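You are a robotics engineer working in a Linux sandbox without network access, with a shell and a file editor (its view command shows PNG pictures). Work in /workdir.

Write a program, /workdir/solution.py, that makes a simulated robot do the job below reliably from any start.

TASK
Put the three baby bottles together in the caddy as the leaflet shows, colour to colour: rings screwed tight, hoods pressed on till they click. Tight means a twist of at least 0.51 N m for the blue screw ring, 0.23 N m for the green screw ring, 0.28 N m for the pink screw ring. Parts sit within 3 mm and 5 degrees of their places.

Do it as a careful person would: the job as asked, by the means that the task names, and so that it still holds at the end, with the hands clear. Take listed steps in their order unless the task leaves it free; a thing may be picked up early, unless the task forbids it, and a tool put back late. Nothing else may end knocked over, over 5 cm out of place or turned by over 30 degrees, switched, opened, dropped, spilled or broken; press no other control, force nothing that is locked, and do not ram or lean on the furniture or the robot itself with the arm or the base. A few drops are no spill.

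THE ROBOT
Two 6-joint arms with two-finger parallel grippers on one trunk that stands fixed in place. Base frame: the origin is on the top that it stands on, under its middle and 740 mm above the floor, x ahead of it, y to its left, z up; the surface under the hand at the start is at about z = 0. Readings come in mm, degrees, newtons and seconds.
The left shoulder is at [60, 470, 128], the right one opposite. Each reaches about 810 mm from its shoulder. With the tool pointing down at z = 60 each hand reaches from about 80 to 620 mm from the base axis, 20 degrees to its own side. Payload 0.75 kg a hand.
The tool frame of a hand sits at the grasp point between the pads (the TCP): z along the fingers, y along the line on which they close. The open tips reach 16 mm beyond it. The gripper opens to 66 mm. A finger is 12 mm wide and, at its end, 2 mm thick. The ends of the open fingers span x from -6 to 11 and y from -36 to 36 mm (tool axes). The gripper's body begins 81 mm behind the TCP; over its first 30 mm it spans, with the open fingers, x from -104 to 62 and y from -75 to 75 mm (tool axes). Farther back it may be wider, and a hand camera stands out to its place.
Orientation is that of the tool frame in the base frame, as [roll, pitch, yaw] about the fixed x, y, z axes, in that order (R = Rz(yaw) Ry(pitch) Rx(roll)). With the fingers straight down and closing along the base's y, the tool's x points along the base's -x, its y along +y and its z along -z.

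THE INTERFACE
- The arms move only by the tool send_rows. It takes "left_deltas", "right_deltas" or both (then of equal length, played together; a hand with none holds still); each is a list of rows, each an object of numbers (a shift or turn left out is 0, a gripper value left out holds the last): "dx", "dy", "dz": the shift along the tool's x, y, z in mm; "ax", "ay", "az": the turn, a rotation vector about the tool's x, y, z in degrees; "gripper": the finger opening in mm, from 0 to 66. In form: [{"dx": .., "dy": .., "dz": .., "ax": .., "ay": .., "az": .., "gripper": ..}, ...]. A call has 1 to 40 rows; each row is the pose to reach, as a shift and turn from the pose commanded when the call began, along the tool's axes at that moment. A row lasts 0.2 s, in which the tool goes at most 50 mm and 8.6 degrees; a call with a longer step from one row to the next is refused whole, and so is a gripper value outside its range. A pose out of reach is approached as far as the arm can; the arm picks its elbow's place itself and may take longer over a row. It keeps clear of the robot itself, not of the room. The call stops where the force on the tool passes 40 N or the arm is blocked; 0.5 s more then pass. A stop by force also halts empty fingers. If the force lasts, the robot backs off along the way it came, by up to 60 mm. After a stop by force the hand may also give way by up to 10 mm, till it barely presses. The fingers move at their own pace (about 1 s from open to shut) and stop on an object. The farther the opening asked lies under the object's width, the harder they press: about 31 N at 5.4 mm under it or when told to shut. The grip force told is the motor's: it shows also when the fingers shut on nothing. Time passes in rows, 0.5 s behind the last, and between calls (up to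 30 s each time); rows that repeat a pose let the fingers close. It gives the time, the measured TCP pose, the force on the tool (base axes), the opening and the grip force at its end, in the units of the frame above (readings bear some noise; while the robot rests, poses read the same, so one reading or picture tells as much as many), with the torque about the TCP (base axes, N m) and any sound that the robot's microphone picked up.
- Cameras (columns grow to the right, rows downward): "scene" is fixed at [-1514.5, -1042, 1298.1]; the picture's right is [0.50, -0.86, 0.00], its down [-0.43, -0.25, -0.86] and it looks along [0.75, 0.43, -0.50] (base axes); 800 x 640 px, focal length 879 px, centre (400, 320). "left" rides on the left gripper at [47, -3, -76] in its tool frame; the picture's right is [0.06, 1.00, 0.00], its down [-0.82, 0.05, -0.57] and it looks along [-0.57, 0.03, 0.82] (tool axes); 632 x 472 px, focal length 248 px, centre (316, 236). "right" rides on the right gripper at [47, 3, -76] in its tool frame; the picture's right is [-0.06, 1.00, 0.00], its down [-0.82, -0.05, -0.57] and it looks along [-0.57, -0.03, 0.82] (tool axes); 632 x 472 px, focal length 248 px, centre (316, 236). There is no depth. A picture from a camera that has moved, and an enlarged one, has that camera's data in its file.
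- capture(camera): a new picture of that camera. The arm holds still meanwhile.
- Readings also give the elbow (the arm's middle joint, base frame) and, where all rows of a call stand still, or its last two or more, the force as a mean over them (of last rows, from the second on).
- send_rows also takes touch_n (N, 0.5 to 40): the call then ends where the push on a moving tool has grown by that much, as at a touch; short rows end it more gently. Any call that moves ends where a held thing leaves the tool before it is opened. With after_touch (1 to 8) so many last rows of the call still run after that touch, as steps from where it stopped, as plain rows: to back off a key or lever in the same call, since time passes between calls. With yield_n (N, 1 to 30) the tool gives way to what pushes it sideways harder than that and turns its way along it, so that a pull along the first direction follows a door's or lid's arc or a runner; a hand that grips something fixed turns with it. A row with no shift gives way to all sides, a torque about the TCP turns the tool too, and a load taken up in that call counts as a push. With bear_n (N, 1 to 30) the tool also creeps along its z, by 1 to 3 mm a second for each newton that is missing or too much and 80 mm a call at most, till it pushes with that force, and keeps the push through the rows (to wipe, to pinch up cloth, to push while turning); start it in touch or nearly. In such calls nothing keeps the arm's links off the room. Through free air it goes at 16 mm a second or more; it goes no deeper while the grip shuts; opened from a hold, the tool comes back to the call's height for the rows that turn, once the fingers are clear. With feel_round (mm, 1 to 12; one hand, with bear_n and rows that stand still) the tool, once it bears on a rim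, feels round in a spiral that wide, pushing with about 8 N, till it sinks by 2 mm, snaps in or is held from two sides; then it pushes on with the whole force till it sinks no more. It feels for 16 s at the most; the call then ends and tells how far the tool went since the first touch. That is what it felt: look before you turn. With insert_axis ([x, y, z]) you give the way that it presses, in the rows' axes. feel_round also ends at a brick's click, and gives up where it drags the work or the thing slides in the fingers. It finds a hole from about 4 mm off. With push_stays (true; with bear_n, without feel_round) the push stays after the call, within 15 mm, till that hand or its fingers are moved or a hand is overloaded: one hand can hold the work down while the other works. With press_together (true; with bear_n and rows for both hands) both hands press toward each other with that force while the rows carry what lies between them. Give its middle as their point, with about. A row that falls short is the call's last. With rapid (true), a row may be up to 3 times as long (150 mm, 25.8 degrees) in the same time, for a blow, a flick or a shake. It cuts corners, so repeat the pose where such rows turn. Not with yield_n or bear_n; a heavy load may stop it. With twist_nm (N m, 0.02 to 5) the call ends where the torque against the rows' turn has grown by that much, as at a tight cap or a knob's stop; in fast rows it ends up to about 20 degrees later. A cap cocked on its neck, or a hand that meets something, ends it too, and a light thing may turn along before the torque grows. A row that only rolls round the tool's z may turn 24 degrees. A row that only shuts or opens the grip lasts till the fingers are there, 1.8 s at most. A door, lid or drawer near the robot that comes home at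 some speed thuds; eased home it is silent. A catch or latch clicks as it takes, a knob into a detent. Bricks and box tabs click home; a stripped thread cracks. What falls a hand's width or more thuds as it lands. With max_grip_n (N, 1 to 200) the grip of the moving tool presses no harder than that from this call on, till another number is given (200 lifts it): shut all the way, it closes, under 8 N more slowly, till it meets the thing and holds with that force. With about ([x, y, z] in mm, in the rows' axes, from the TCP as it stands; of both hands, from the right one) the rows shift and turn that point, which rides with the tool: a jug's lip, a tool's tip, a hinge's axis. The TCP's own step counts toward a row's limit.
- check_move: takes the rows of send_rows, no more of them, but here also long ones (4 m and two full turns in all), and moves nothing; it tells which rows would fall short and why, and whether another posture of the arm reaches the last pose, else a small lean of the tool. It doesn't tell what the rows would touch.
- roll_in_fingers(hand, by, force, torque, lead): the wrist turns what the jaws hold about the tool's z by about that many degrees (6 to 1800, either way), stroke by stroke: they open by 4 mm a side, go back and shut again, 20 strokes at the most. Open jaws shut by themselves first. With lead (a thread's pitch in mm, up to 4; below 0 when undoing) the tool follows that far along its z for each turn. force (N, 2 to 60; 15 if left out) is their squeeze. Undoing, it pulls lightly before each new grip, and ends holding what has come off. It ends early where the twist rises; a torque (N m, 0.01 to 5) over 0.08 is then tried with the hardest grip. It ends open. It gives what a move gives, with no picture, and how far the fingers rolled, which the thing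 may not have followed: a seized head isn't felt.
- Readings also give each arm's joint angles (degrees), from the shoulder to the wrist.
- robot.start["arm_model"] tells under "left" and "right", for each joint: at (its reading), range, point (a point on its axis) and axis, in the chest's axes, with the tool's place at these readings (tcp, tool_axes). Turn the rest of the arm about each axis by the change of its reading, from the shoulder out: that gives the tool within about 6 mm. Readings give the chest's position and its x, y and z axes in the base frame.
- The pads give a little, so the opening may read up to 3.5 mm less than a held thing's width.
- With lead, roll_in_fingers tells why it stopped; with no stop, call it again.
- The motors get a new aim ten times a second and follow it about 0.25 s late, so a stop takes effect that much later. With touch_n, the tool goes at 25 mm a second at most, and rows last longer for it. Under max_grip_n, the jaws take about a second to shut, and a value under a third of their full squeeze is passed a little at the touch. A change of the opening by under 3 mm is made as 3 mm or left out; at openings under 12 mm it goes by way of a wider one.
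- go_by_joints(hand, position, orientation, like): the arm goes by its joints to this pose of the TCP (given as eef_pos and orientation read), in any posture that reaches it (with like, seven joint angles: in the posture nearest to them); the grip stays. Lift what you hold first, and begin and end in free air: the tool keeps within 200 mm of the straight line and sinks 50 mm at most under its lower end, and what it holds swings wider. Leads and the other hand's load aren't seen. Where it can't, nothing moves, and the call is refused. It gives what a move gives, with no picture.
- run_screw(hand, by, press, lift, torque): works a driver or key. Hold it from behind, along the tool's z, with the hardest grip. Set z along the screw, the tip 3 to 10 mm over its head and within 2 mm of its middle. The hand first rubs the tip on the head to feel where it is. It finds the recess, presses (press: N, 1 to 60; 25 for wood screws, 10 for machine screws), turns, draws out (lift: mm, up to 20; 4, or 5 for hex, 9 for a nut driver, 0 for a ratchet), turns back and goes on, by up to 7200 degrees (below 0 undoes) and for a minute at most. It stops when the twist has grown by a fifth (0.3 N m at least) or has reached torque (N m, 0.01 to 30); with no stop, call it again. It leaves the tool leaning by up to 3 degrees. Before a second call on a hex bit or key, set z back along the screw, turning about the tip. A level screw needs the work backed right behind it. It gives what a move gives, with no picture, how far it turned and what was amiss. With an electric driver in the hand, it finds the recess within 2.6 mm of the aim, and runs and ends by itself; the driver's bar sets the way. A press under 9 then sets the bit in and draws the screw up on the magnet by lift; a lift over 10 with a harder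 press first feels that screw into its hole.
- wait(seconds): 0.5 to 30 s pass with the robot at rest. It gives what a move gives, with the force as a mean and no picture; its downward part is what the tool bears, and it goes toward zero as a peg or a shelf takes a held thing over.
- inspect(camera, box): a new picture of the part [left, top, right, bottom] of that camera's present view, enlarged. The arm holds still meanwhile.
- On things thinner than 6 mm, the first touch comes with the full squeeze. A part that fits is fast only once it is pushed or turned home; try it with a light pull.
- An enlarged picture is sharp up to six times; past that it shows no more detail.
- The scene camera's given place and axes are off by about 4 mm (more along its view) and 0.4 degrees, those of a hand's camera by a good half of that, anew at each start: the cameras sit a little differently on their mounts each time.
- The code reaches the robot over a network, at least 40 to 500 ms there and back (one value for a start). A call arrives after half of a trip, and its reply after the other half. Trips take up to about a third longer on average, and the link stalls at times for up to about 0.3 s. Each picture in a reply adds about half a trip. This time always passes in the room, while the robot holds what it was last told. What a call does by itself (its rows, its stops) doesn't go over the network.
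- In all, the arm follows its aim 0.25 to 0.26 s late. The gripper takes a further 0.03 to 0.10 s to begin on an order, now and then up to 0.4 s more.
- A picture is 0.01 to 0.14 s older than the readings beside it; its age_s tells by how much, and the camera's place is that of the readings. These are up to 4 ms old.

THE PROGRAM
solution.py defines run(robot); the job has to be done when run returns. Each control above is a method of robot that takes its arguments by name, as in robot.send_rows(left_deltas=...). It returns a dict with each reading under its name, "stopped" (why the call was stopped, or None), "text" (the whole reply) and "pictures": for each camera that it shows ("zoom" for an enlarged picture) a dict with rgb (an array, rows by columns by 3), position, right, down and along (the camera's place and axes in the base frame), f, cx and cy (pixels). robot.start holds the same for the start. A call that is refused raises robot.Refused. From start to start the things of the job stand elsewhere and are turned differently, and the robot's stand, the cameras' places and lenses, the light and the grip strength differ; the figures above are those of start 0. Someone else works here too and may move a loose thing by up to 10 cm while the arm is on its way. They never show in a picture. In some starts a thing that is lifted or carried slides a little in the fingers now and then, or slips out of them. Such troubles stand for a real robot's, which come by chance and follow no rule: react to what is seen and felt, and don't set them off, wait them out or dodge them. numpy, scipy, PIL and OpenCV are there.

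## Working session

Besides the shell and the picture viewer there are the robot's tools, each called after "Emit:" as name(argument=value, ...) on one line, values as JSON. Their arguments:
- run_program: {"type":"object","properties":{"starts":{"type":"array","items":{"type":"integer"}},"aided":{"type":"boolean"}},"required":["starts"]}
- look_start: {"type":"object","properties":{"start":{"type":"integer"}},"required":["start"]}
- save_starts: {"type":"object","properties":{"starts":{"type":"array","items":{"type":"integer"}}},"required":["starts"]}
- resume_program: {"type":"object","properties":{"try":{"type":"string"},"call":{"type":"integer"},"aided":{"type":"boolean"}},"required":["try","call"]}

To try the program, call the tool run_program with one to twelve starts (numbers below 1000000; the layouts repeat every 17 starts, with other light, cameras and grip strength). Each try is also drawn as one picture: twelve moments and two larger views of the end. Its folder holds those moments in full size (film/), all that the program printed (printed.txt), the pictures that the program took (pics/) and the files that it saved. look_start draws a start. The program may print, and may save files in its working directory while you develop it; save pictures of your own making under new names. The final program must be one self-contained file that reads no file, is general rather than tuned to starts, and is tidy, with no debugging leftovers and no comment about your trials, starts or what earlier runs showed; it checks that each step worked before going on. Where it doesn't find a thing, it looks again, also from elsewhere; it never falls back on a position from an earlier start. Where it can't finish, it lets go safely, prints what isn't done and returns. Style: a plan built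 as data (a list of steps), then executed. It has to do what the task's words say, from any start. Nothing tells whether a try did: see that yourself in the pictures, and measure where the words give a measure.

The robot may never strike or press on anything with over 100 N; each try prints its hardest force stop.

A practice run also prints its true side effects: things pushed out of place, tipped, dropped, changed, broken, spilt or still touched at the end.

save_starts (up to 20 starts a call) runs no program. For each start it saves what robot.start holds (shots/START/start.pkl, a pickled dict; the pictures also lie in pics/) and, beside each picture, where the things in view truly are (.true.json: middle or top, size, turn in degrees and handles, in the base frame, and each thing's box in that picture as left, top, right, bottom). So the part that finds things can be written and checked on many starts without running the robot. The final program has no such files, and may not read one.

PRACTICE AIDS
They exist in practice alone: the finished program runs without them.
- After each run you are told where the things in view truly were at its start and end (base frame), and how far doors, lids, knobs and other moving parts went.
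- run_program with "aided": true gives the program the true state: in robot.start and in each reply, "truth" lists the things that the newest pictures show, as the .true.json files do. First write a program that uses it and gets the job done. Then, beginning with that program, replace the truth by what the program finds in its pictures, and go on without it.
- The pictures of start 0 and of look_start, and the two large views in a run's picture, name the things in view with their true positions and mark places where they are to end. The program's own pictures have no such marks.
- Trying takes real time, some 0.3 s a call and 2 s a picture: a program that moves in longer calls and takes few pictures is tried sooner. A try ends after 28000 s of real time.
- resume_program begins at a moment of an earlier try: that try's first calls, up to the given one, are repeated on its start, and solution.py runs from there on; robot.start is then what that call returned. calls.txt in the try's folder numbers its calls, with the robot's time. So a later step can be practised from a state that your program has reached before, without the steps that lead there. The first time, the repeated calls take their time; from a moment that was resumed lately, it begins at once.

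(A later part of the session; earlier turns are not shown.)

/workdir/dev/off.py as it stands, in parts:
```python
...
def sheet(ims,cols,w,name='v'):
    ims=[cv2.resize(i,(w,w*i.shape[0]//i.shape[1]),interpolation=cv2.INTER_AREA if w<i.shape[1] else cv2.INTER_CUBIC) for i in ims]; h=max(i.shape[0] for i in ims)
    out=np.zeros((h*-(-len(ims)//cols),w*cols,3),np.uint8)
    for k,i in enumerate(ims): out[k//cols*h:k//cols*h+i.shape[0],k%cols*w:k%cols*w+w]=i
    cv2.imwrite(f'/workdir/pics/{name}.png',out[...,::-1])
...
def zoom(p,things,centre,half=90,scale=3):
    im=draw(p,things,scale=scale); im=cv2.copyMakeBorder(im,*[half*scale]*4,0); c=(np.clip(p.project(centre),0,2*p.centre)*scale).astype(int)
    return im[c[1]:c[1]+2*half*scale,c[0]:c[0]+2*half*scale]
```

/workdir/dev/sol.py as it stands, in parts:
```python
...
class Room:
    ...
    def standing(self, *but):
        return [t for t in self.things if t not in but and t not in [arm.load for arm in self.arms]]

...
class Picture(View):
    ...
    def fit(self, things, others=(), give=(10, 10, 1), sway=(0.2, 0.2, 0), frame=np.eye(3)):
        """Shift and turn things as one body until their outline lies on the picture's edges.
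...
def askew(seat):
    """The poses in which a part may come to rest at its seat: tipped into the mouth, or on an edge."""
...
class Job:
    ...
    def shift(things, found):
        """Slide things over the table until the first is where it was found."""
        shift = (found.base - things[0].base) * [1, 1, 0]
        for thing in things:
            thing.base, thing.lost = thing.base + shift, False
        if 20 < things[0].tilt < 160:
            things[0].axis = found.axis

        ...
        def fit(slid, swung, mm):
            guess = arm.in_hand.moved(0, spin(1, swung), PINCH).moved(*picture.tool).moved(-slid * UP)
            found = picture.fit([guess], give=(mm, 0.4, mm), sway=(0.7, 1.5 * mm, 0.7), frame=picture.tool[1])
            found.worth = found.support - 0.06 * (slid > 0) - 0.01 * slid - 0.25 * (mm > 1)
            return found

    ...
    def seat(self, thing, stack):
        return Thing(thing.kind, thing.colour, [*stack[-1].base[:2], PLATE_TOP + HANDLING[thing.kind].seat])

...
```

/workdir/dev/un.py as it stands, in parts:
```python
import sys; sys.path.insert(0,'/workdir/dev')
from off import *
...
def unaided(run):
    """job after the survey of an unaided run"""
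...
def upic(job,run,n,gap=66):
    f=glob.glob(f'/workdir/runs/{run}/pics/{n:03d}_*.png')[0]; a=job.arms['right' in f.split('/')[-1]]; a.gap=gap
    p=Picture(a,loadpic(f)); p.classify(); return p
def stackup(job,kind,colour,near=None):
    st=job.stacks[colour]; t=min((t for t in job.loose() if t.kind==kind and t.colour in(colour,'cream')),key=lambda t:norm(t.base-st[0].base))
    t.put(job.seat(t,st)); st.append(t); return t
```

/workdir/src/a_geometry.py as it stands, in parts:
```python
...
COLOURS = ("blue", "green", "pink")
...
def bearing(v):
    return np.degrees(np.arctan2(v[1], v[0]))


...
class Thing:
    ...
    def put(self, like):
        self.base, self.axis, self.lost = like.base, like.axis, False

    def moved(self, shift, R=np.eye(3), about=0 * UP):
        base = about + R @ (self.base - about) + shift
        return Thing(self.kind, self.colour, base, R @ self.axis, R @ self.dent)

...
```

```bash
cd /workdir; cat > /tmp/a.py <<'E'
import sys; sys.path.insert(0,'/workdir/dev')
from un import *
np.set_printoptions(precision=2)
run='061_start212'; job=unaided(run)
for k in('bottle','teat','ring'):
  for c in COLOURS: stackup(job,k,c)
for c in COLOURS:
    job.stacks[c][-1].base[2]-=6
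    for t in job.stacks[c]: t.base=t.base+[6,-2,0]
stackup(job,'hood','blue'); st=job.stacks['green']; hood=stackup(job,'hood','green'); st.pop()
ims=[]; S=[]
for n in (807,810,813,826,829,864,873):
    p=upic(job,run,n); f=p.fit(st,job.room.standing(*st),give=(6,6,1.5),sway=(.2,.2,5)); job.shift(st,f.thing); seat=job.seat(hood,st); hood.put(seat)
    fits=[p.fit([q],job.room.standing(hood),give=(1,1,1),sway=(2,2,2)) for q in askew(seat)]; S.append([x.support for x in fits])
    b=max(fits,key=lambda x:x.support); g=p.fit([b.thing],job.room.standing(hood),give=(2,2,2),sway=(3,3,3))
    print(n,round(f.support,2),'best',round(b.support,2),b.thing.base-seat.base,round(b.thing.tilt),round(bearing(b.thing.axis)),'free',round(g.support,2),g.thing.base-seat.base,round(g.thing.tilt),round(bearing(g.thing.axis)))
    ims.append(zoom(p,[g.thing],g.thing.middle,70,3))
S=np.array(S); print(S[:3].mean(0).max(),S[3:6].mean(0).max(),S[:,0])
rel=g.thing.moved(-seat.base)
for n in (817,820):
    p=upic(job,run,n); hood.put(rel.moved(job.seat(hood,st).base))
    f=p.fit([hood],job.room.standing(hood),give=(6,6,1.5),sway=(.2,.2,5)); f2=p.fit([hood]+st,job.room.standing(hood,*st),give=(6,6,1.5),sway=(.2,.2,5))
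    print(n,f.support,f.seen,f.thing.base,f2.support,f2.seen,f2.thing.base)
ims.append(zoom(p,f2.things,hood.middle,100,3))
sheet(ims,4,330)
E
python3 /tmp/a.py
```

```text
807 0.83 best 0.57 [1.13 1.13 5.02] 15 -6 free 0.57 [1.84 3.81 4.14] 15 -11
810 0.69 best 0.76 [2.59 0.26 5.13] 22 38 free 0.76 [2.02 0.68 4.75] 22 35
813 0.65 best 0.8 [1.5  1.38 4.48] 21 37 free 0.77 [0.75 1.88 4.31] 22 33
826 0.8 best 0.74 [1.99 0.52 5.41] 25 2 free 0.73 [0.77 2.16 4.71] 25 -1
829 0.83 best 0.67 [1.59 0.54 5.71] 21 37 free 0.7 [1.63 1.6  5.28] 21 35
864 0.77 best 0.78 [2.37 0.99 7.42] 25 52 free 0.76 [2.05 0.26 6.32] 24 48
873 0.78 best 0.79 [2.   0.04 4.74] 20 36 free 0.76 [ 1.92 -0.73  4.62] 21 39
0.7006090848775844 0.691704747956423 [0.32 0.36 0.4  0.36 0.35 0.35 0.35]
817 0.7833333333333333 1.0 [197.46 -37.87 112.  ] 0.6727714787943782 1.0 [198.43 -37.53 113.25]
820 0.5092436974789916 0.9916666666666667 [199.9  -34.51 112.89] 0.635287258512265 1.0 [197.14 -38.45 111.87]
```

View /workdir/pics/v.png

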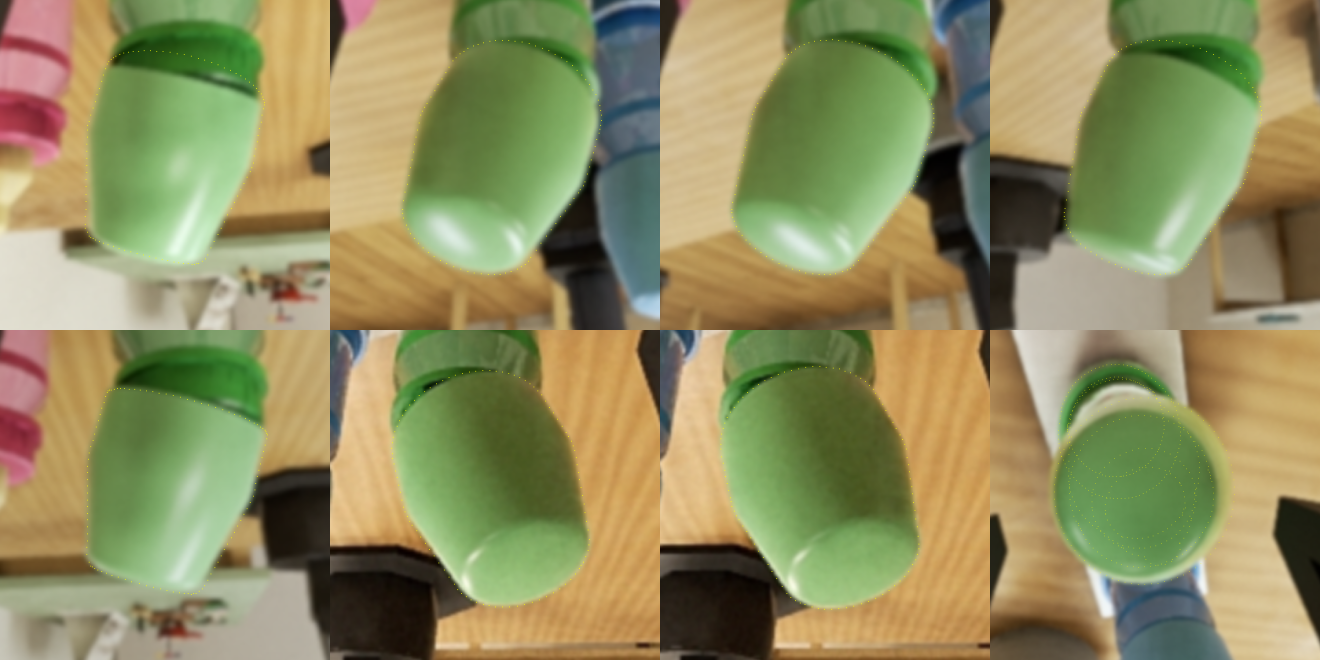

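```bash
cd /workdir && ls && wc -l src/*.py && cat build.py && cat src/g_plan.py
```

```text
build.py
dev
keep
mont.py
pics
res.py
runs
shots
solution.py
src
start0
truth.py
  196 src/a_geometry.py
  240 src/b_arm.py
  127 src/c_room.py
  258 src/d_vision.py
  168 src/e_survey.py
  764 src/f_job.py
   36 src/g_plan.py
 1789 total
import sys,glob
# usage: build.py [extra.py ...]  -> solution.py (src/[a-y]_*.py + extras) and dev/sol.py (for offline import)
src=''.join(open(f).read() for f in sorted(glob.glob('/workdir/src/[a-y]_*.py')))
src=src.rstrip('\n')+'\n'
open('/workdir/dev/sol.py','w').write(src)
if '-n' not in sys.argv: open('/workdir/solution.py','w').write(src+''.join('\n\n'+open(f).read() for f in sys.argv[1:]))


# ---------------------------------------------------------------- the plan

PLAN = ([("look_around",), ("make_room",)]
        + [("put", "bottle", colour) for colour in COLOURS]
        + [("put", "teat", colour) for colour in COLOURS]
        + [(action, "ring", colour) for colour in COLOURS for action in ("put", "tighten")]
        + [(action, "hood", colour) for colour in COLOURS for action in ("put", "press")])
ATTEMPTS = 8


def carry_out(job, action, *arguments):
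    """Try a step until it has worked; after each failure the hand is got clear and empty."""
    troubles = Trouble, ValueError, job.robot.Refused
    for job.planner.setbacks in range(ATTEMPTS):
        try:
            getattr(job, action)(*arguments)
            return True
        except troubles as trouble:
            print(f"{' '.join((action, *arguments))}: {trouble}")
        for _ in range(3):
            with suppress(*troubles):
                job.recover()
                break
    return False


def run(robot):
    job, steps = Job(robot), list(PLAN)
    while steps and carry_out(job, *steps[0]):
        steps.pop(0)
    for arm in (job.busy, job.room.other(job.busy)):
        with suppress(Trouble, robot.Refused):
            job.park(arm)
    print("not done: " + ", ".join(map(" ".join, steps)) if steps else "all three bottles are put together")
```

```bash
cd /workdir && sed -n 1,420p src/f_job.py
```

```text
# ---------------------------------------------------------------- grasps

PINCH = np.array([2.5, 0.0, 8.0])       # the middle of the pads, in the tool frame
TIPS = np.array([3.0, 0.0, 16.0])
LOWEST_PINCH = 13.0                     # any lower, and the tips would meet the table
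YAWS = np.arange(0.0, 360, 10)
LEANS = range(-40, 51, 10)
BACK = 65.0                             # how far from a part the hand stops to look at it

Handling = namedtuple("Handling", [
    "pinch",        # the height at which the part is pinched
    "squeeze",      # how hard (N)
    "gaps",         # the openings which show that it is held
    "soft",         # the opening under which it is dented
    "lean",         # the handiest lean of the fingers
    "steepest",     # the greatest lean at which the camera places it surely enough
    "seat",         # its height above the bottle's foot when it is in place
    "entry",        # how far above that place the fit gets close
    "drop",         # how far above that place it is let go
    "righting"])    # the tilts at which it may be set down to stand it up
HANDLING = {
    "bottle": Handling(68, 200, (44, 53), 40, 20, 50, 0, 24, 0, (0, 8)),
    "teat": Handling(18.5, 12, (13, 23), 25, -20, 10, 103, 3, 0, (0, 25)),
    "ring": Handling(14, 200, (39, 51), 38, 0, 50, 101, 8, 0, (35,)),
    "hood": Handling(14, 200, (37, 53), 49.3, 10, 50, 99, 12, 7, (0, 20)),
}
THREAD_LEAD, THREAD_DEPTH = 4.0, 6.0
# The arm and lean that turn a ring, a stroke's first and last yaw, and the final twist's yaw and way.
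Screwing = namedtuple("Screwing", "arm lean first last yaw way")
CUP_PLAY = 11.0                         # how far a bottle leans before it jams in its cup
CADDY_SHIFT, CADDY_TURN = 32.0, 21.0    # how far the caddy may be slid, well short of being out of place


def grasp(thing, yaw, lean):
    """The tool pose that pinches a part; yaw and lean count from the part's axis."""
    R = swing(UP, thing.axis) @ pointing(yaw, lean)
    point = thing.at(HANDLING[thing.kind].pinch)
    return point + max(LOWEST_PINCH - point[2], 0) * UP - R @ PINCH, R


def wall_grasp(cups, yaw, lean):
    """The tool pose that pinches the wall of the middle cup; yaw counts from the row of cups."""
    R = pointing(bearing(cups[2].base - cups[0].base) + yaw, lean)
    return cups[1].at(17) + (cups[1].radius - 2) * R[:, 1] - R @ PINCH, R


def in_tool(thing, p, R):
    return thing.moved(-R.T @ p, R.T)


def backed(p, R, distance):
    return p - distance * R[..., 2], R


def poking(thing, yaw, lean, height):
    """The tool pose with the shut fingers' tips at a height over a part."""
    R = pointing(yaw, lean)
    return thing.at(thing.height + height) - R @ TIPS, R


def wrenched(pose, ring, way, tilt, twist):
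    """A pose on a ring, twisted clockwise and tilted toward way, the bottle following as it can."""
    grip, axis, leaning = ring.at(HANDLING["ring"].pinch), np.cross(UP, way), min(tilt, CUP_PLAY)
    to = grip + (grip[2] - PLATE_TOP) * (turn(leaning * axis) @ UP - UP) + 0.23 * leaning * UP
    R = turn(tilt * axis) @ spin(2, -np.asarray(twist, float))
    return to + (R @ (pose[0] - grip)[..., None])[..., 0], R @ pose[1]


def ring_grasp(ring, yaw, lean):
    """Leaning fingers go down to the ring's flange, or their corners would slip off its edge."""
    p, R = grasp(ring, yaw, lean)
    return p - 6 * (abs(lean) > 10) * UP, R


def sweep(first, last):
    return np.linspace(first, last, int(abs(last - first) / 7) + 2)


def jamming_tilt(ring):
    return CUP_PLAY + 8 * TIGHT_NM[ring.colour]


def askew(seat):
    """The poses in which a part may come to rest at its seat: tipped into the mouth, or on an edge."""
    teat = seat.kind == "teat"
    for tilt in range(0, 91, 15) if teat else (0, 8, 16, 24):
        back = np.interp(tilt, (0, 15, 90), (0, 4, 6)) * teat
        lift = np.interp(tilt, (45, 90), (0, 14)) if teat else seat.radius * np.sin(np.radians(tilt))
        for yaw in range(0, 360, 20) if tilt else [0]:
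            yield seat.moved(lift * UP - back * heading(yaw), turn(tilt * heading(yaw + 90)), seat.base)


def level_jaws(ease, R):
    """Rule out the poses in which the fingers close upward or downward."""
    return np.where(abs(R[..., 2, 1]) < 0.2, ease - 20 * abs(R[..., 2, 1]), -99)


def place_poses(goal, under, in_hand, yaw, lean):
    """Tool poses that hold a part at its goal, and over it."""
    R = grasp(goal, yaw, lean)[1] @ swing(in_hand.axis, pointing(0, lean).T @ UP)
    p = goal.base - R @ in_hand.base
    rise = max([t.at(t.height)[2] - goal.base[2] for t in under] + [0]) + 20
    return (p, R), (p + rise * UP, R)


class Planner:
    """Chooses hands, grasps and places by the room that they leave."""

    def __init__(self, room):
        self.room = room
        self.setbacks = 0

    def whim(self, *shape):
        """Chance bonuses which see to it that a step that failed is not tried in just the same way."""
        return 3 * self.setbacks * self.room.random.random(shape)

    def pick_ease(self, arm, thing, lean):
        p, R = grasp(thing, YAWS, lean)
        return level_jaws(self.room.ease(arm, [backed(p, R, BACK), (p + 35 * UP, R), (p, R)], skip=[thing]), R)

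    def place_ease(self, arm, thing, goal, under, lean, in_hand=None):
        in_hand = in_hand or in_tool(goal, *grasp(goal, 0, lean))
        down, over = place_poses(goal, under, in_hand, YAWS, lean)
        ease = np.minimum(self.room.ease(arm, [over], skip=[thing, *under], held=in_hand),
                          self.room.ease(arm, [down, backed(*down, 45)], skip=[thing, *under]))
        return level_jaws(ease, down[1])

    def best_yaw(self, arm, ease, poses):
        """Of the yaws with the most room, one that the arm gets to without much turning."""
        way = norm(arm.solve(*poses) - arm.q)
        around = np.minimum(np.roll(ease, 1), np.roll(ease, -1)).clip(0)
        best = np.argmax(ease + 0.2 * around - 0.02 * way + self.whim(len(YAWS)) - 99 * (ease < CRAMPED))
        if ease[best] < CRAMPED:
            raise Trouble(f"the {arm.name} hand has no room there")
        return YAWS[best]

    def grasps(self, thing):
        """The arms and leans that can pick a part up, and how much room each has."""
        leans = [*LEANS, 55, 60] if thing.tilt < 20 else range(-170, 180, 10)
        options = [(arm, lean, self.pick_ease(arm, thing, lean).max())
                   for arm in self.room.arms for lean in leans]
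        return [option for option in options if option[2] > CRAMPED]

    def carry(self, thing, grasps, goal, under=()):
        """The arm and lean with the most room at both ends, or None."""
        options = []
        for arm, lean, start in grasps:
            end = self.place_ease(arm, thing, goal, under, lean).max()
            if end > CRAMPED and (LEANS[0] <= lean <= HANDLING[thing.kind].steepest or not under):
                reach = max(norm(t.base - arm.shoulder) for t in (thing, goal))
                odd = abs(lean - HANDLING[thing.kind].lean) if thing.tilt < 20 else 0
                room = min(start, end) + 0.3 * (start + end)
                options.append((room - 0.01 * reach - 0.25 * odd + self.whim(), (arm, lean)))
        return max(options, key=lambda option: option[0])[1] if options else None

    def free_spots(self, thing, *near):
        """Empty spots of the table, spread out, and first those on the way between the points."""
        spots = np.insert(np.mgrid[150:480:30, -540:541:30].reshape(2, -1).T, 2, 0, 1).astype(float)
        free = np.min([norm((spots - t.middle)[:, :2]) - t.radius for t in self.room.standing(thing)], 0)
        cost = sum(norm(spots - point) for point in near) - 4 * free.clip(0, 110)
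        chosen = []
        for i in np.argsort(cost):
            if free[i] > 60 and all(norm(spots[i] - spot) > 45 for spot in chosen):
                chosen.append(spots[i])
        return chosen[:25]

    def stands(self, thing, spots, tilts):
        """Ways to put a part down on these spots, at these tilts."""
        for tilt, spot in product(tilts, spots):
            inward = self.room.arms[int(spot[1] < 0)].shoulder - spot
            for yaw in (0, 60, -60, 180) if tilt else [0]:
                yield resting(thing.kind, thing.colour, spot, tilt, yaw + bearing(inward))

    def relay(self, thing, grasps, goal, under):
        """Where to put a part down on the way: nearer its goal, upright, or better turned to be righted."""
        spots, righting = self.free_spots(thing, thing.middle, goal.base), HANDLING[thing.kind].righting
        for stand in self.stands(thing, spots, [0] if thing.tilt < 20 else [*righting, RESTS[thing.kind][1]]):
            carry = self.carry(thing, grasps, stand)
            if carry and thing.tilt > 20 and stand.tilt < 60:
                return stand, carry
            if carry:
                onward = self.grasps(stand)
                if (self.carry(thing, onward, goal, under) if stand.tilt < 60 else
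                        any(self.carry(thing, onward, up) for up in self.stands(thing, [stand.middle], righting))):
                    return stand, carry
        thing.lost = True
        raise Trouble(f"no hand can take the {thing} to its place")

    def freedom(self, cups):
        """Over the worst of the cups: the share of nearly upright poses that a hand can take."""
        R = pointing(YAWS[:, None], np.array([-10, 0, 10]))
        ease = lambda arm, cup: self.room.ease(arm, [(cup.at(115) - R @ PINCH, R)], skip=self.room.things)
        return min(max((ease(arm, cup) > CRAMPED).mean() for arm in self.room.arms) for cup in cups)

    def in_the_way(self, cups, berth):
        """The parts that the caddy would meet on its way to other places for its cups."""
        parts, free = self.room.standing(*cups), np.inf
        for share in (0.5, 0.75, 1):
            first, middle, last = (a.base + share * (b.base - a.base) for a, b in zip(cups, berth))
            spots = ([t.middle for t in parts] - middle) @ spin(2, bearing(last - first))
            free = np.minimum(free, box_distance(*(abs(spots[:, :2]) - PLATE_REACH).T))
        return [t for t, distance in zip(parts, free) if distance < t.radius + 8]

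    def berth(self, cups):
        """Places for the cups, near the present ones, that leave the hands most freedom."""
        berths = [[cup.moved(CADDY_SHIFT * heading(way), spin(2, yaw), cups[1].base) for cup in cups]
                  for way, yaw in product(YAWS, np.linspace(-CADDY_TURN, CADDY_TURN, 7))]
        return max(berths, key=lambda berth: self.freedom(berth) - 0.03 * len(self.in_the_way(cups, berth)))

    def aside(self, thing, berth):
        """Where to put a part out of the caddy's way, and the arm and lean for that."""
        grasps = self.grasps(thing)
        for stand in self.stands(thing, self.free_spots(thing, thing.middle), [0]):
            carry = min(norm(stand.base - cup.base) for cup in berth) > 120 and self.carry(thing, grasps, stand)
            if carry:
                return stand, carry
        raise Trouble(f"no hand can take the {thing} out of the way")

    def dragging(self, cups, berth):
        """The arm, yaw and lean with which to slide the caddy."""
        def worth(arm, yaw, lean):
            poses = [backed(*wall_grasp(at, yaw, lean), back) for at in (cups, berth) for back in (0, BACK)]
            ease = self.room.ease(arm, poses, skip=cups)
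            return ease - 0.2 * abs(lean) + self.whim() if ease > CRAMPED else -np.inf

        best = max(product(self.room.arms, (0, 180), range(-30, 31, 10)), key=lambda option: worth(*option))
        if worth(*best) == -np.inf:
            raise Trouble("no hand has room to take the caddy")
        return best

    def peeking(self, arm, goal, under, p, R):
        """A posture near that pose from which the camera sees past the load onto its goal."""
        mouth = Thing("ring", goal.colour, goal.at(-8 if len(under) > 1 else 8))
        shifts = np.mgrid[-40:61:20, -60:61:30, 4:55:25].reshape(3, -1).T
        ahead = unit(np.cross(R[:, 1], UP))
        spots = p + shifts @ [ahead, np.cross(UP, ahead), UP]
        Rs = np.broadcast_to(R, (len(spots), 3, 3))
        ease = self.room.ease(arm, [(spots, Rs), ((spots + p) / 2, Rs)], skip=under, held=arm.in_hand)
        cost = 0.0025 * norm(shifts) + 0.03 * np.maximum(12 - ease, 0)
        best, score = p, -np.inf
        for i in np.argsort(cost):
            if ease[i] > CRAMPED and 0.8 - cost[i] > score:
                others = self.room.standing(*under) + [arm.in_hand.moved(spots[i], R)]
                view = View(arm, arm.solve(spots[i], R))
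                seen = 0.5 * min(view.share_seen(under, others), 0.8) + 0.4 * view.share_seen([mouth], others)
                if seen - cost[i] > score:
                    best, score = spots[i], seen - cost[i]
        return arm.solve(best, R)

    def viewpoint(self, handiest, point, distance, leans, unlike=()):
        """An arm and a near posture to look at a point, from another side than the given places."""
        R = pointing(YAWS[:, None], np.array(leans))
        for arm in (handiest, self.room.other(handiest)):
            p = point - R @ (arm.mount[0] + distance * arm.mount[1][:, 2])
            q, ease = arm.solve(p, R), self.room.ease(arm, [(p, R)])
            eyes = unit((p + R @ arm.mount[0] - point)[..., :2])
            alike = sum(np.maximum(80 - angle_between(eyes, unit((eye - point)[:2])), 0) for eye in unlike)
            worth = ease - 0.1 * norm(q - arm.q) - 0.5 * alike + self.whim(*ease.shape)
            if ease.max() > CRAMPED:
                return arm, q[ease > CRAMPED][np.argmax(worth[ease > CRAMPED])]
        raise Trouble("there is no place to look from")

    def pressing(self, stack):
        """The arm, yaw and lean with which to press on a stack."""
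        poses = lambda lean: [poking(stack[-1], YAWS, lean, height) for height in (0, 40)]
        options = [(arm, lean, self.room.ease(arm, poses(lean), skip=stack))
                   for arm, lean in product(self.room.arms, LEANS)]
        arm, lean, ease = max(options, key=lambda option: option[2].max() - 0.2 * abs(option[1])
                              - 0.03 * norm(stack[0].base - option[0].shoulder))
        return arm, self.best_yaw(arm, ease, poses(lean)[1]), lean

    def screwing(self, stack, ways):
        """How to screw the top of a stack down, given the ways in which its bottle may be tilted."""
        ring, options = stack[-1], []
        for arm, lean in product(self.room.arms, LEANS):
            pose = ring_grasp(ring, YAWS, lean)
            free = self.room.ease(arm, [pose, backed(*pose, BACK)], skip=stack)
            for way in ways:
                tilted = wrenched(pose, ring, way, jamming_tilt(ring), 0)
                ease = np.minimum(free, self.room.ease(arm, [tilted], gap=38, skip=stack) + 2)
                ease = np.min([np.roll(ease, k) for k in range(3)], 0)
                worth = np.minimum(ease, 8) - 20 * abs(heading(YAWS - 10) @ way)   # jaws along the way
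                best = np.argmax(worth - 99 * (ease < 0))
                if ease[best] > 0:
                    after, before = (np.argmin(np.roll(free, -best)[order] > CRAMPED)
                                     for order in (slice(None), slice(None, None, -1)))
                    stroke = YAWS[best] + 10 * np.arange(max(after - 1, 0), -max(before, 3) - 1, -1)
                    reach = norm(tilted[0][best] - HAND * tilted[1][best, :, 2] - arm.shoulder)
                    score = worth[best] + min(len(stroke), 18) / 3 - 0.3 * abs(lean) - max(reach - 560, 0) / 10
                    options.append((score + self.whim(), Screwing(arm, lean, stroke[0], stroke[-1], YAWS[best], way)))
        if not options:
            raise Trouble(f"no hand has room to turn the {ring}")
        return max(options, key=lambda option: option[0])[1]


# ---------------------------------------------------------------- the job

class Job:
    def __init__(self, robot):
        self.robot = robot
        self.arms = [Arm(robot, "left"), Arm(robot, "right")]
        self.room = Room(self.arms)
        self.planner = Planner(self.room)
        self.stacks = {}        # for each colour its cup and what stands in it, from the bottom up
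        self.lowered = None, None   # the part that was last lowered onto a stack, and that stack
        self.berth = None           # where the cups are to be slid to
        self.busy = self.arms[0]
        self.overviews = []

    def loose(self):
        return self.room.standing(*sum(self.stacks.values(), []))

    def park(self, arm):
        posture = view_posture(arm, VIEWS[-1])
        if norm(arm.q - posture) > 5:
            self.busy = arm
            self.room.travel(arm, posture)

    def go(self, arm, posture):
        self.park(self.room.other(arm))
        self.busy = arm
        self.room.travel(arm, posture)

    # -- looking

    def capture(self, arm):
        return Picture(arm, self.robot.capture(camera=arm.name)["pictures"][arm.name])

    def look_around(self):
        """Survey the table; each further attempt adds pictures from other places."""
        change = len(self.overviews) / (2 * len(VIEWS)) * np.array([-7, -15, 10, 20, 0])
        for arm in sorted(self.arms, key=lambda arm: -arm.q[0]):
            for view in VIEWS:
                with suppress(Trouble):
                    self.go(arm, view_posture(arm, view + change))
                self.overviews.append(self.capture(arm))
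        survey(self.room, self.overviews)
        self.stacks = {t.colour: [t] for t in self.room.things if t.kind == "cup"}
        if len(self.room.things) < len(SECTIONS) * len(COLOURS):
            raise Trouble("not all of the parts are in sight")
        self.overviews.clear()

    def look(self, arm):
        """Take a picture, and note any loose part in it that is no longer where it was."""
        picture = self.capture(arm)
        picture.classify()
        picture.held = [arm.in_hand.moved(*picture.tool)] if arm.load else []
        self.notice_caddy(picture)
        for thing in self.loose():
            others = self.room.standing(thing) + picture.held
            if not thing.lost and norm(thing.middle - picture.eye) < 350 and picture.share_seen([thing], others) > 0.8:
                thing.lost = picture.fit([thing], others, give=(4, 4, 3)).support < 0.35
            if thing.lost:
                self.notice(picture, thing, others)
        return picture

    def notice_caddy(self, picture):
        """Look for the caddy, with all that stands in it, around its last place."""
        things = sum(self.stacks.values(), [])
        if any(thing.lost for thing in things):
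            fits = [picture.fit([t.moved([x, y, 0]) for t in things], self.loose() + picture.held,
                                give=(10, 10, 0.5), sway=(0.2, 0.2, 5))
                    for x, y in product(range(-105, 106, 35), repeat=2) if np.hypot(x, y) < 120]
            best = max(fits, key=lambda fit: fit.support * (fit.seen > 0.5))
            if best.support > 0.55 and best.seen > 0.5:
                for stack in self.stacks.values():
                    self.shift(stack, best.things[things.index(stack[0])])

    @staticmethod
    def notice(picture, thing, others):
        """Look for a lost part on the table, in any of the ways in which it can rest there."""
        shapes = [(thing.kind, tilt, yaw) for tilt in RESTS[thing.kind]
                  for yaw in (range(0, 360, 20) if tilt % 180 else [0])]
        fits = [fit for fit in picture.sightings(thing.colour, shapes, others) if fit.support > 0.65]
        if fits:
            found = max(fits, key=lambda fit: fit.support - norm(fit.thing.base - thing.base) / 2000).thing
            tilt = min(RESTS[thing.kind], key=lambda tilt: abs(tilt - found.tilt))
            thing.put(resting(thing.kind, thing.colour, found.middle, tilt, bearing(found.axis)))

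    def slanting_pictures(self, stack, kind):
        """Pictures from three sides of where a kind of part sits in a stack."""
        point, misses = stack[0].at(60 if kind == "bottle" else 100), 0
        sides = [other[0].base for other in self.stacks.values() if other is not stack]
        for _ in range(3):
            self.go(*self.planner.viewpoint(self.busy, point, 185, (20, 30), sides))
            picture = self.look(self.busy)
            sides.append(picture.eye)
            try:
                self.locate(picture, stack[:2] if misses else stack)
            except Trouble:
                misses += 1
                if misses == 3:
                    raise
            else:
                yield picture

    def examine(self, thing, stack):
        """Look for a lost part on top of a stack, where it may sit askew."""
        fits = [[picture.fit([pose], self.room.standing(thing), give=(1, 1, 1), sway=(2, 2, 2))
                 for pose in askew(self.seat(thing, stack))]
                for picture in self.slanting_pictures(stack, thing.kind)]
        support = np.mean([[fit.support for fit in row] for row in fits], 0)
        if thing.lost and support.max() > (0.66 if thing.kind == "teat" else 0.55):
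            thing.put(fits[-1][support.argmax()].thing)

    def search(self, thing):
        """Look for a lost part: on the stack that it was lowered onto, around its last place, then all over."""
        if thing is self.lowered[0] and thing in self.loose():
            self.examine(*self.lowered)
            if not thing.lost:
                return
        arms, eyes = sorted(self.arms, key=lambda arm: norm(arm.pose()[0] - thing.base)), []
        for arm in arms:
            for distance in (270, 340):
                with suppress(Trouble):
                    point = np.r_[thing.middle[:2], 40]
                    self.go(*self.planner.viewpoint(arm, point, distance, (-10, 0, 10), eyes))
                    eyes.append(self.look(self.busy).eye)
```

```bash
cd /workdir && sed -n 420,770p src/f_job.py
```

```text
                    eyes.append(self.look(self.busy).eye)
                if not thing.lost:
                    return
        for arm in arms:
            for view in VIEWS:
                with suppress(Trouble):
                    self.go(arm, view_posture(arm, view))
                    self.look(arm)
                if not thing.lost:
                    return
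        print(f"the {thing} is nowhere to be seen")
        thing.lost = False

    def find_lost(self):
        for thing in self.room.standing():
            if thing.lost:
                self.search(thing)

    def locate(self, picture, things):
        """Set the place of a part or a stack by a picture."""
        fit = picture.fit(things, self.room.standing(*things) + picture.held, give=(6, 6, 1.5), sway=(0.2, 0.2, 5))
        if not fit.good:
            things[0].lost = True
            self.notice_caddy(picture)
            raise Trouble(f"the {things[0]} is not where it was")
        self.shift(things, fit.thing)

    @staticmethod
    def shift(things, found):
        """Slide things over the table until the first is where it was found."""
        shift = (found.base - things[0].base) * [1, 1, 0]
        for thing in things:
            thing.base, thing.lost = thing.base + shift, False
        if 20 < things[0].tilt < 160:
            things[0].axis = found.axis

    def see_load(self, arm, picture):
        """Measure how the part sits in the fingers: as it was gripped, slid down, or swung round."""
        def fit(slid, swung, mm):
            guess = arm.in_hand.moved(0, spin(1, swung), PINCH).moved(*picture.tool).moved(-slid * UP)
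            found = picture.fit([guess], give=(mm, 0.4, mm), sway=(0.7, 1.5 * mm, 0.7), frame=picture.tool[1])
            found.worth = found.support - 0.06 * (slid > 0) - 0.01 * slid - 0.25 * (mm > 1)
            return found

        arm.in_hand.dent = np.array([0, max(1 - arm.gap / HANDLING[arm.load.kind].soft, 0), 0])
        fits = [fit(slid, 0, 0.7) for slid in (0, 2.5, 5, 7.5, 10)]
        if max(found.support for found in fits) < 0.6:
            fits += [fit(0, swung, 4) for swung in (0, -12, 12, -25, 25, -45, 45)]
        best = max(fits, key=lambda found: found.worth + found.good)
        if not best.good:
            raise Trouble(f"the {arm.load} is not seen in the fingers")
        arm.in_hand, picture.held = in_tool(best.thing, *picture.tool), [best.thing]

    def check_top(self, stack):
        """By slanting pictures: whether the top part of a stack sits in its place."""
        top = stack[-1]
        for picture in self.slanting_pictures(stack, top.kind):
            fit = picture.fit([top], self.room.standing(top), give=(1, 1, 4), sway=(3, 3, 0))
            off = fit.thing.middle - top.middle
            if (fit.support > (0.68 if top.kind == "teat" else 0.45) and fit.thing.tilt < 6
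                    and norm(off[:2]) < 3 and -5 < off[2] < 3):
                return True
        return False

    # -- picking and placing

    def seat(self, thing, stack):
        return Thing(thing.kind, thing.colour, [*stack[-1].base[:2], PLATE_TOP + HANDLING[thing.kind].seat])

    def pick(self, arm, thing, lean):
        yaw = self.planner.best_yaw(arm, self.planner.pick_ease(arm, thing, lean), grasp(thing, YAWS, lean))
        self.go(arm, arm.solve(*backed(*grasp(thing, yaw, lean), BACK)))
        for distance, leeway in ((35, 15), (8, 5)):
            before = thing.moved(0)
            self.locate(self.look(arm), [thing])
            if norm(thing.base - before.base) > leeway or angle_between(thing.axis, before.axis) > 20:
                raise Trouble(f"the {thing} has moved")
            p, R = grasp(thing, yaw, lean)
            arm.line(*backed(p, R, (p - arm.pose()[0]) @ R[:, 2] - 8))
            arm.line(*backed(p, R, distance))
        arm.settle(p, R, 1.2, 1.5)
        pose = arm.pose()
        arm.grip(0, HANDLING[thing.kind].squeeze)
        self.check_hold(arm, thing)
        arm.load, arm.lean, held = thing, lean, in_tool(thing, *pose)
        arm.in_hand = held.moved([0, -held.at(HANDLING[thing.kind].pinch)[1], 0])
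        arm.line(p + 35 * UP, R, 10)

    def check_hold(self, arm, thing):
        low, high = HANDLING[thing.kind].gaps
        if not low < arm.gap < high:
            thing.lost = True
            raise Trouble(f"the {thing} is not in the fingers")

    def poses_at(self, arm, goal, under, yaw=None):
        """The yaw with which to put the load down, and the tool's poses at its goal and over it."""
        if yaw is None:
            ease = self.planner.place_ease(arm, arm.load, goal, under, arm.lean, arm.in_hand)
            yaw = self.planner.best_yaw(arm, ease, place_poses(goal, under, arm.in_hand, YAWS, arm.lean)[1])
        return yaw, *place_poses(goal, under, arm.in_hand, yaw, arm.lean)

    def place(self, arm, stack):
        """Put the load on top of a stack."""
        thing, handling = arm.load, HANDLING[arm.load.kind]
        for _ in range(4):
            before, axis = self.seat(thing, stack), arm.in_hand.axis
            yaw, _, over = self.poses_at(arm, before, stack)
            self.go(arm, self.planner.peeking(arm, before, stack, *over))
            self.check_hold(arm, thing)
            picture = self.look(arm)
            self.see_load(arm, picture)
            self.locate(picture, stack)
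            goal = self.seat(thing, stack)
            if norm(goal.base - before.base) > 10 or angle_between(axis, arm.in_hand.axis) > 10:
                continue
            _, (p, R), over = self.poses_at(arm, goal, stack, yaw)
            self.lowered = thing, stack
            arm.line(*over)
            arm.settle(over[0] - 12 * UP, R, 2, 4)
            arm.settle(p + (handling.entry + 7) * UP, R, 0.8, 3)
            if self.set_down(arm, p + handling.drop * UP, R, [1.5, 2.5, 3.5]):
                if thing.kind == "teat":    # its plug is too short for the height to tell that it is in
                    self.rub(arm, p, R, 3)
                return self.let_go(arm, goal)
            arm.line(*over)
        raise Trouble(f"the {thing} does not go into its place")

    def lay_down(self, arm, stand):
        """Put the load on the table, to be picked up anew."""
        thing = arm.load
        yaw, _, over = self.poses_at(arm, stand, [])
        self.go(arm, arm.solve(*over))
        with suppress(Trouble):
            self.see_load(arm, self.look(arm))
        _, down, over = self.poses_at(arm, stand, [], yaw)
        arm.line(*over)
        self.set_down(arm, *down, [])
        self.let_go(arm, stand)
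        thing.lost = True

    def set_down(self, arm, p, R, radii):
        """Lower the load; where it catches on a rim, rub it round at these radii until it slips in."""
        for _ in range(20):
            high = arm.pose()[0][2] - p[2]
            step = min(high + 3, 9)
            arm.bear(arm.straight(p + (high - step) * UP, R, 4))
            now = arm.pose()[0][2] - p[2]
            if now < 0 or now < 2.5 and step < 9:
                return True
            if high - now < 0.4 * step:
                if not radii:
                    break
                self.rub(arm, p + now * UP, R, radii.pop(0))
        return False

    @staticmethod
    def rub(arm, p, R, radius):
        circle = radius * heading(np.arange(0, 361, 30))
        arm.bear(arm.solve(p + np.vstack([circle, 0 * UP]), R), -6 * UP)

    def let_go(self, arm, place):
        arm.grip(OPEN)
        arm.load.put(place)
        arm.load = arm.in_hand = None
        arm.line(*backed(*arm.pose(), 45))

    def put(self, kind, colour):
        """Add a part to the stack of its colour."""
        stack = self.stacks[colour]
        if stack[-1].kind != kind:
            self.fetch(kind, stack)
        self.find_lost()
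        if not self.check_top(stack):
            stack.pop().lost = True
            raise Trouble(f"the {kind} does not sit in its place")

    def fetch(self, kind, stack):
        """Take a part to the top of a stack, by way of other places on the table if need be."""
        for _ in range(5):
            self.find_lost()
            thing = min((t for t in self.loose() if t.kind == kind and t.colour in (stack[0].colour, "cream")),
                        key=lambda t: norm(t.base - stack[0].base))
            goal, grasps = self.seat(thing, stack), self.planner.grasps(thing)
            carry = self.planner.carry(thing, grasps, goal, stack) if thing.tilt < 60 else None
            if carry:
                break
            stand, (arm, lean) = self.planner.relay(thing, grasps, goal, stack)
            self.pick(arm, thing, lean)
            self.lay_down(arm, stand)
        else:
            raise Trouble(f"the {thing} cannot be brought to stand")
        arm, lean = carry
        self.pick(arm, thing, lean)
        self.place(arm, stack)
        stack.append(thing)

    def recover(self):
        """After trouble: get the hand clear and empty."""
        arm = self.busy
        if arm.load:
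            try:
                arm.grip(0, HANDLING[arm.load.kind].squeeze)
                self.check_hold(arm, arm.load)
            except Trouble:
                arm.load.put(arm.in_hand.moved(*arm.pose()))
                arm.load.lost = True
                arm.load = arm.in_hand = None
        if not arm.load:
            arm.relax()
            arm.grip(OPEN)
        p, R = arm.pose()
        if p[2] < 200:
            with suppress(Trouble):
                arm.line(*((p + 45 * UP, R) if arm.load else backed(p, R, 50)))
        if arm.load:
            for spot in self.planner.free_spots(arm.load, p):
                for tilt in RESTS[arm.load.kind]:
                    stand = resting(arm.load.kind, arm.load.colour, spot, tilt)
                    if self.planner.place_ease(arm, arm.load, stand, [], arm.lean, arm.in_hand).max() > CRAMPED:
                        return self.lay_down(arm, stand)
            raise Trouble(f"there is no place to put the {arm.load} down")

    # -- making room

    def make_room(self):
        """Where the hands would be too cramped to screw a ring tight, slide the caddy a little."""
        self.find_lost()
        cups = [stack[0] for stack in self.stacks.values()]
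        if self.planner.setbacks > 4 or not self.berth and self.planner.freedom(cups) > 0.1:
            return
        berth = self.berth or self.planner.berth(cups)
        for thing in self.planner.in_the_way(cups, berth):
            stand, (arm, lean) = self.planner.aside(thing, berth)
            self.pick(arm, thing, lean)
            self.lay_down(arm, stand)
            self.find_lost()
        arm, yaw, lean = self.planner.dragging(cups, berth)
        self.go(arm, arm.solve(*backed(*wall_grasp(cups, yaw, lean), BACK)))
        self.locate(self.look(arm), cups[1:] + cups[:1])
        if self.planner.in_the_way(cups, berth) or norm(cups[1].base - berth[1].base) > CADDY_SHIFT + 10:
            raise Trouble("something has moved")
        self.berth = berth
        arm.line(*backed(*wall_grasp(cups, yaw, lean), 20))
        arm.settle(*wall_grasp(cups, yaw, lean), 2, 1.5)
        arm.grip(0)
        for cup in cups:
            cup.lost = True
        arm.line(*wall_grasp(berth, yaw, lean), 6)
        arm.grip(OPEN)
        for cup, place in zip(cups, berth):
            cup.base = place.base
        arm.line(*backed(*arm.pose(), BACK))
        self.find_lost()
        if max(norm(cup.base - place.base) for cup, place in zip(cups, berth)) > 7:
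            raise Trouble("the caddy has not followed the hand")

    # -- screwing a ring tight

    def take_ring(self, ring, how, yaw):
        how.arm.settle(*ring_grasp(ring, yaw, how.lean), 1.5, 1.5)
        how.arm.grip(0)
        self.check_hold(how.arm, ring)
        how.arm.relax()

    def run_down(self, ring, how):
        """Turn the ring down its thread, pressing so that the bottle doesn't turn along."""
        arm, floor = how.arm, PLATE_TOP + HANDLING["ring"].seat - THREAD_DEPTH
        left = 360 * (ring.base[2] - floor) / THREAD_LEAD + 130
        while left > 0:
            self.take_ring(ring, how, how.first)
            by = min(left, how.first - how.last)
            path = arm.solve(*wrenched(arm.pose(), ring, UP, 0, sweep(0, by)))
            arm.bear([path[0], *path], -18 * UP)
            arm.relax()
            arm.grip(OPEN - 4)
            left -= by
            ring.base[2] = max(floor, ring.base[2] - by * THREAD_LEAD / 360)
            arm.follow(arm.solve(*ring_grasp(ring, sweep(how.first - by, how.first if left else how.yaw), how.lean)))

    def wrench(self, ring, how, harder):
        """Tilt the bottle until it jams in its cup, and twist the ring; tell whether it got tight."""
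        arm, doubt = how.arm, 0.1 + 0.002 * abs(how.lean)     # the joints' friction shows in the torque
        wanted = max(1.3 - 0.1 * self.planner.setbacks, 1) * TIGHT_NM[ring.colour] + doubt
        self.take_ring(ring, how, how.yaw)
        start, twist, torque = arm.pose(), 0.0, 0.0
        held = lambda tilt, twist: arm.solve(*wrenched(start, ring, how.way, tilt, twist))
        turned = lambda: arm.pose()[1] @ start[1].T
        with suppress(Trouble):
            arm.bear([arm.q] * 2, -15 * UP)
            while torque < wanted and twist < 19:
                arm.bear([held(jamming_tilt(ring), twist)] * 2, (5 + harder) * how.way - (20 + 2 * harder) * UP)
                before, torque = torque, max(torque, arm.torque @ turned() @ UP)
                if twist and torque < before + 0.07 and norm(arm.force) < 31:     # the bottle slips
                    harder = min(harder + 1, 5)
                twist += np.clip((wanted - torque) / 0.07, 2, 4)
        twist = -turn_of(turned())[2]
        arm.bear([held(5, twist), held(0, twist), held(0, twist)], -12 * UP)
        arm.relax()
        arm.grip(OPEN - 4)
        return torque >= wanted

    def tighten(self, kind, colour):
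        self.find_lost()
        stack = self.stacks[colour]
        ring, middle = stack[-1], self.stacks["green"][0].base
        row = unit(self.stacks["pink"][0].base - middle)
        inward = [way for way in (row, -row) if way @ (ring.base - middle) < CUP_PITCH / 2]
        how = self.planner.screwing(stack, inward)
        arm, before = how.arm, lambda distance: backed(*ring_grasp(ring, how.first, how.lean), distance)
        self.go(arm, arm.solve(*before(BACK)))
        self.locate(self.look(arm), stack)
        arm.line(*before(BACK - 10))
        arm.line(*before(8))
        self.run_down(ring, how)
        proofs = 1 if abs(how.lean) <= 10 else 2    # a leaning hand feels the twist less surely
        for stroke in range(proofs + 2):
            if proofs:
                proofs -= self.wrench(ring, how, stroke)
        arm.line(*backed(*arm.pose(), 45))
        if not self.check_top(stack) or proofs:
            raise Trouble(f"the {ring} is not tight")

    # -- pressing a hood on

    def press(self, kind, colour):
        """Press on the top of a stack with shut fingers, harder and harder, until it clicks."""
        self.find_lost()
        stack = self.stacks[colour]
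        arm, yaw, lean = self.planner.pressing(stack)
        hood, above = stack[-1], lambda height: poking(stack[-1], yaw, lean, height)
        self.go(arm, arm.solve(*above(40)))
        self.locate(self.look(arm), stack)
        arm.grip(0, 10)
        arm.settle(*above(10), 1.5, 3)
        for force in range(10, 47, 6):
            try:
                arm.bear([arm.solve(*above(0))] * 2, -force * UP)
            finally:
                hood.clicked |= "snap" in arm.heard
            if hood.clicked:
                break
        arm.line(*above(30))
        arm.grip(OPEN)
        if not (self.check_top(stack) and hood.clicked):
            raise Trouble(f"the {hood} has not clicked on")
```

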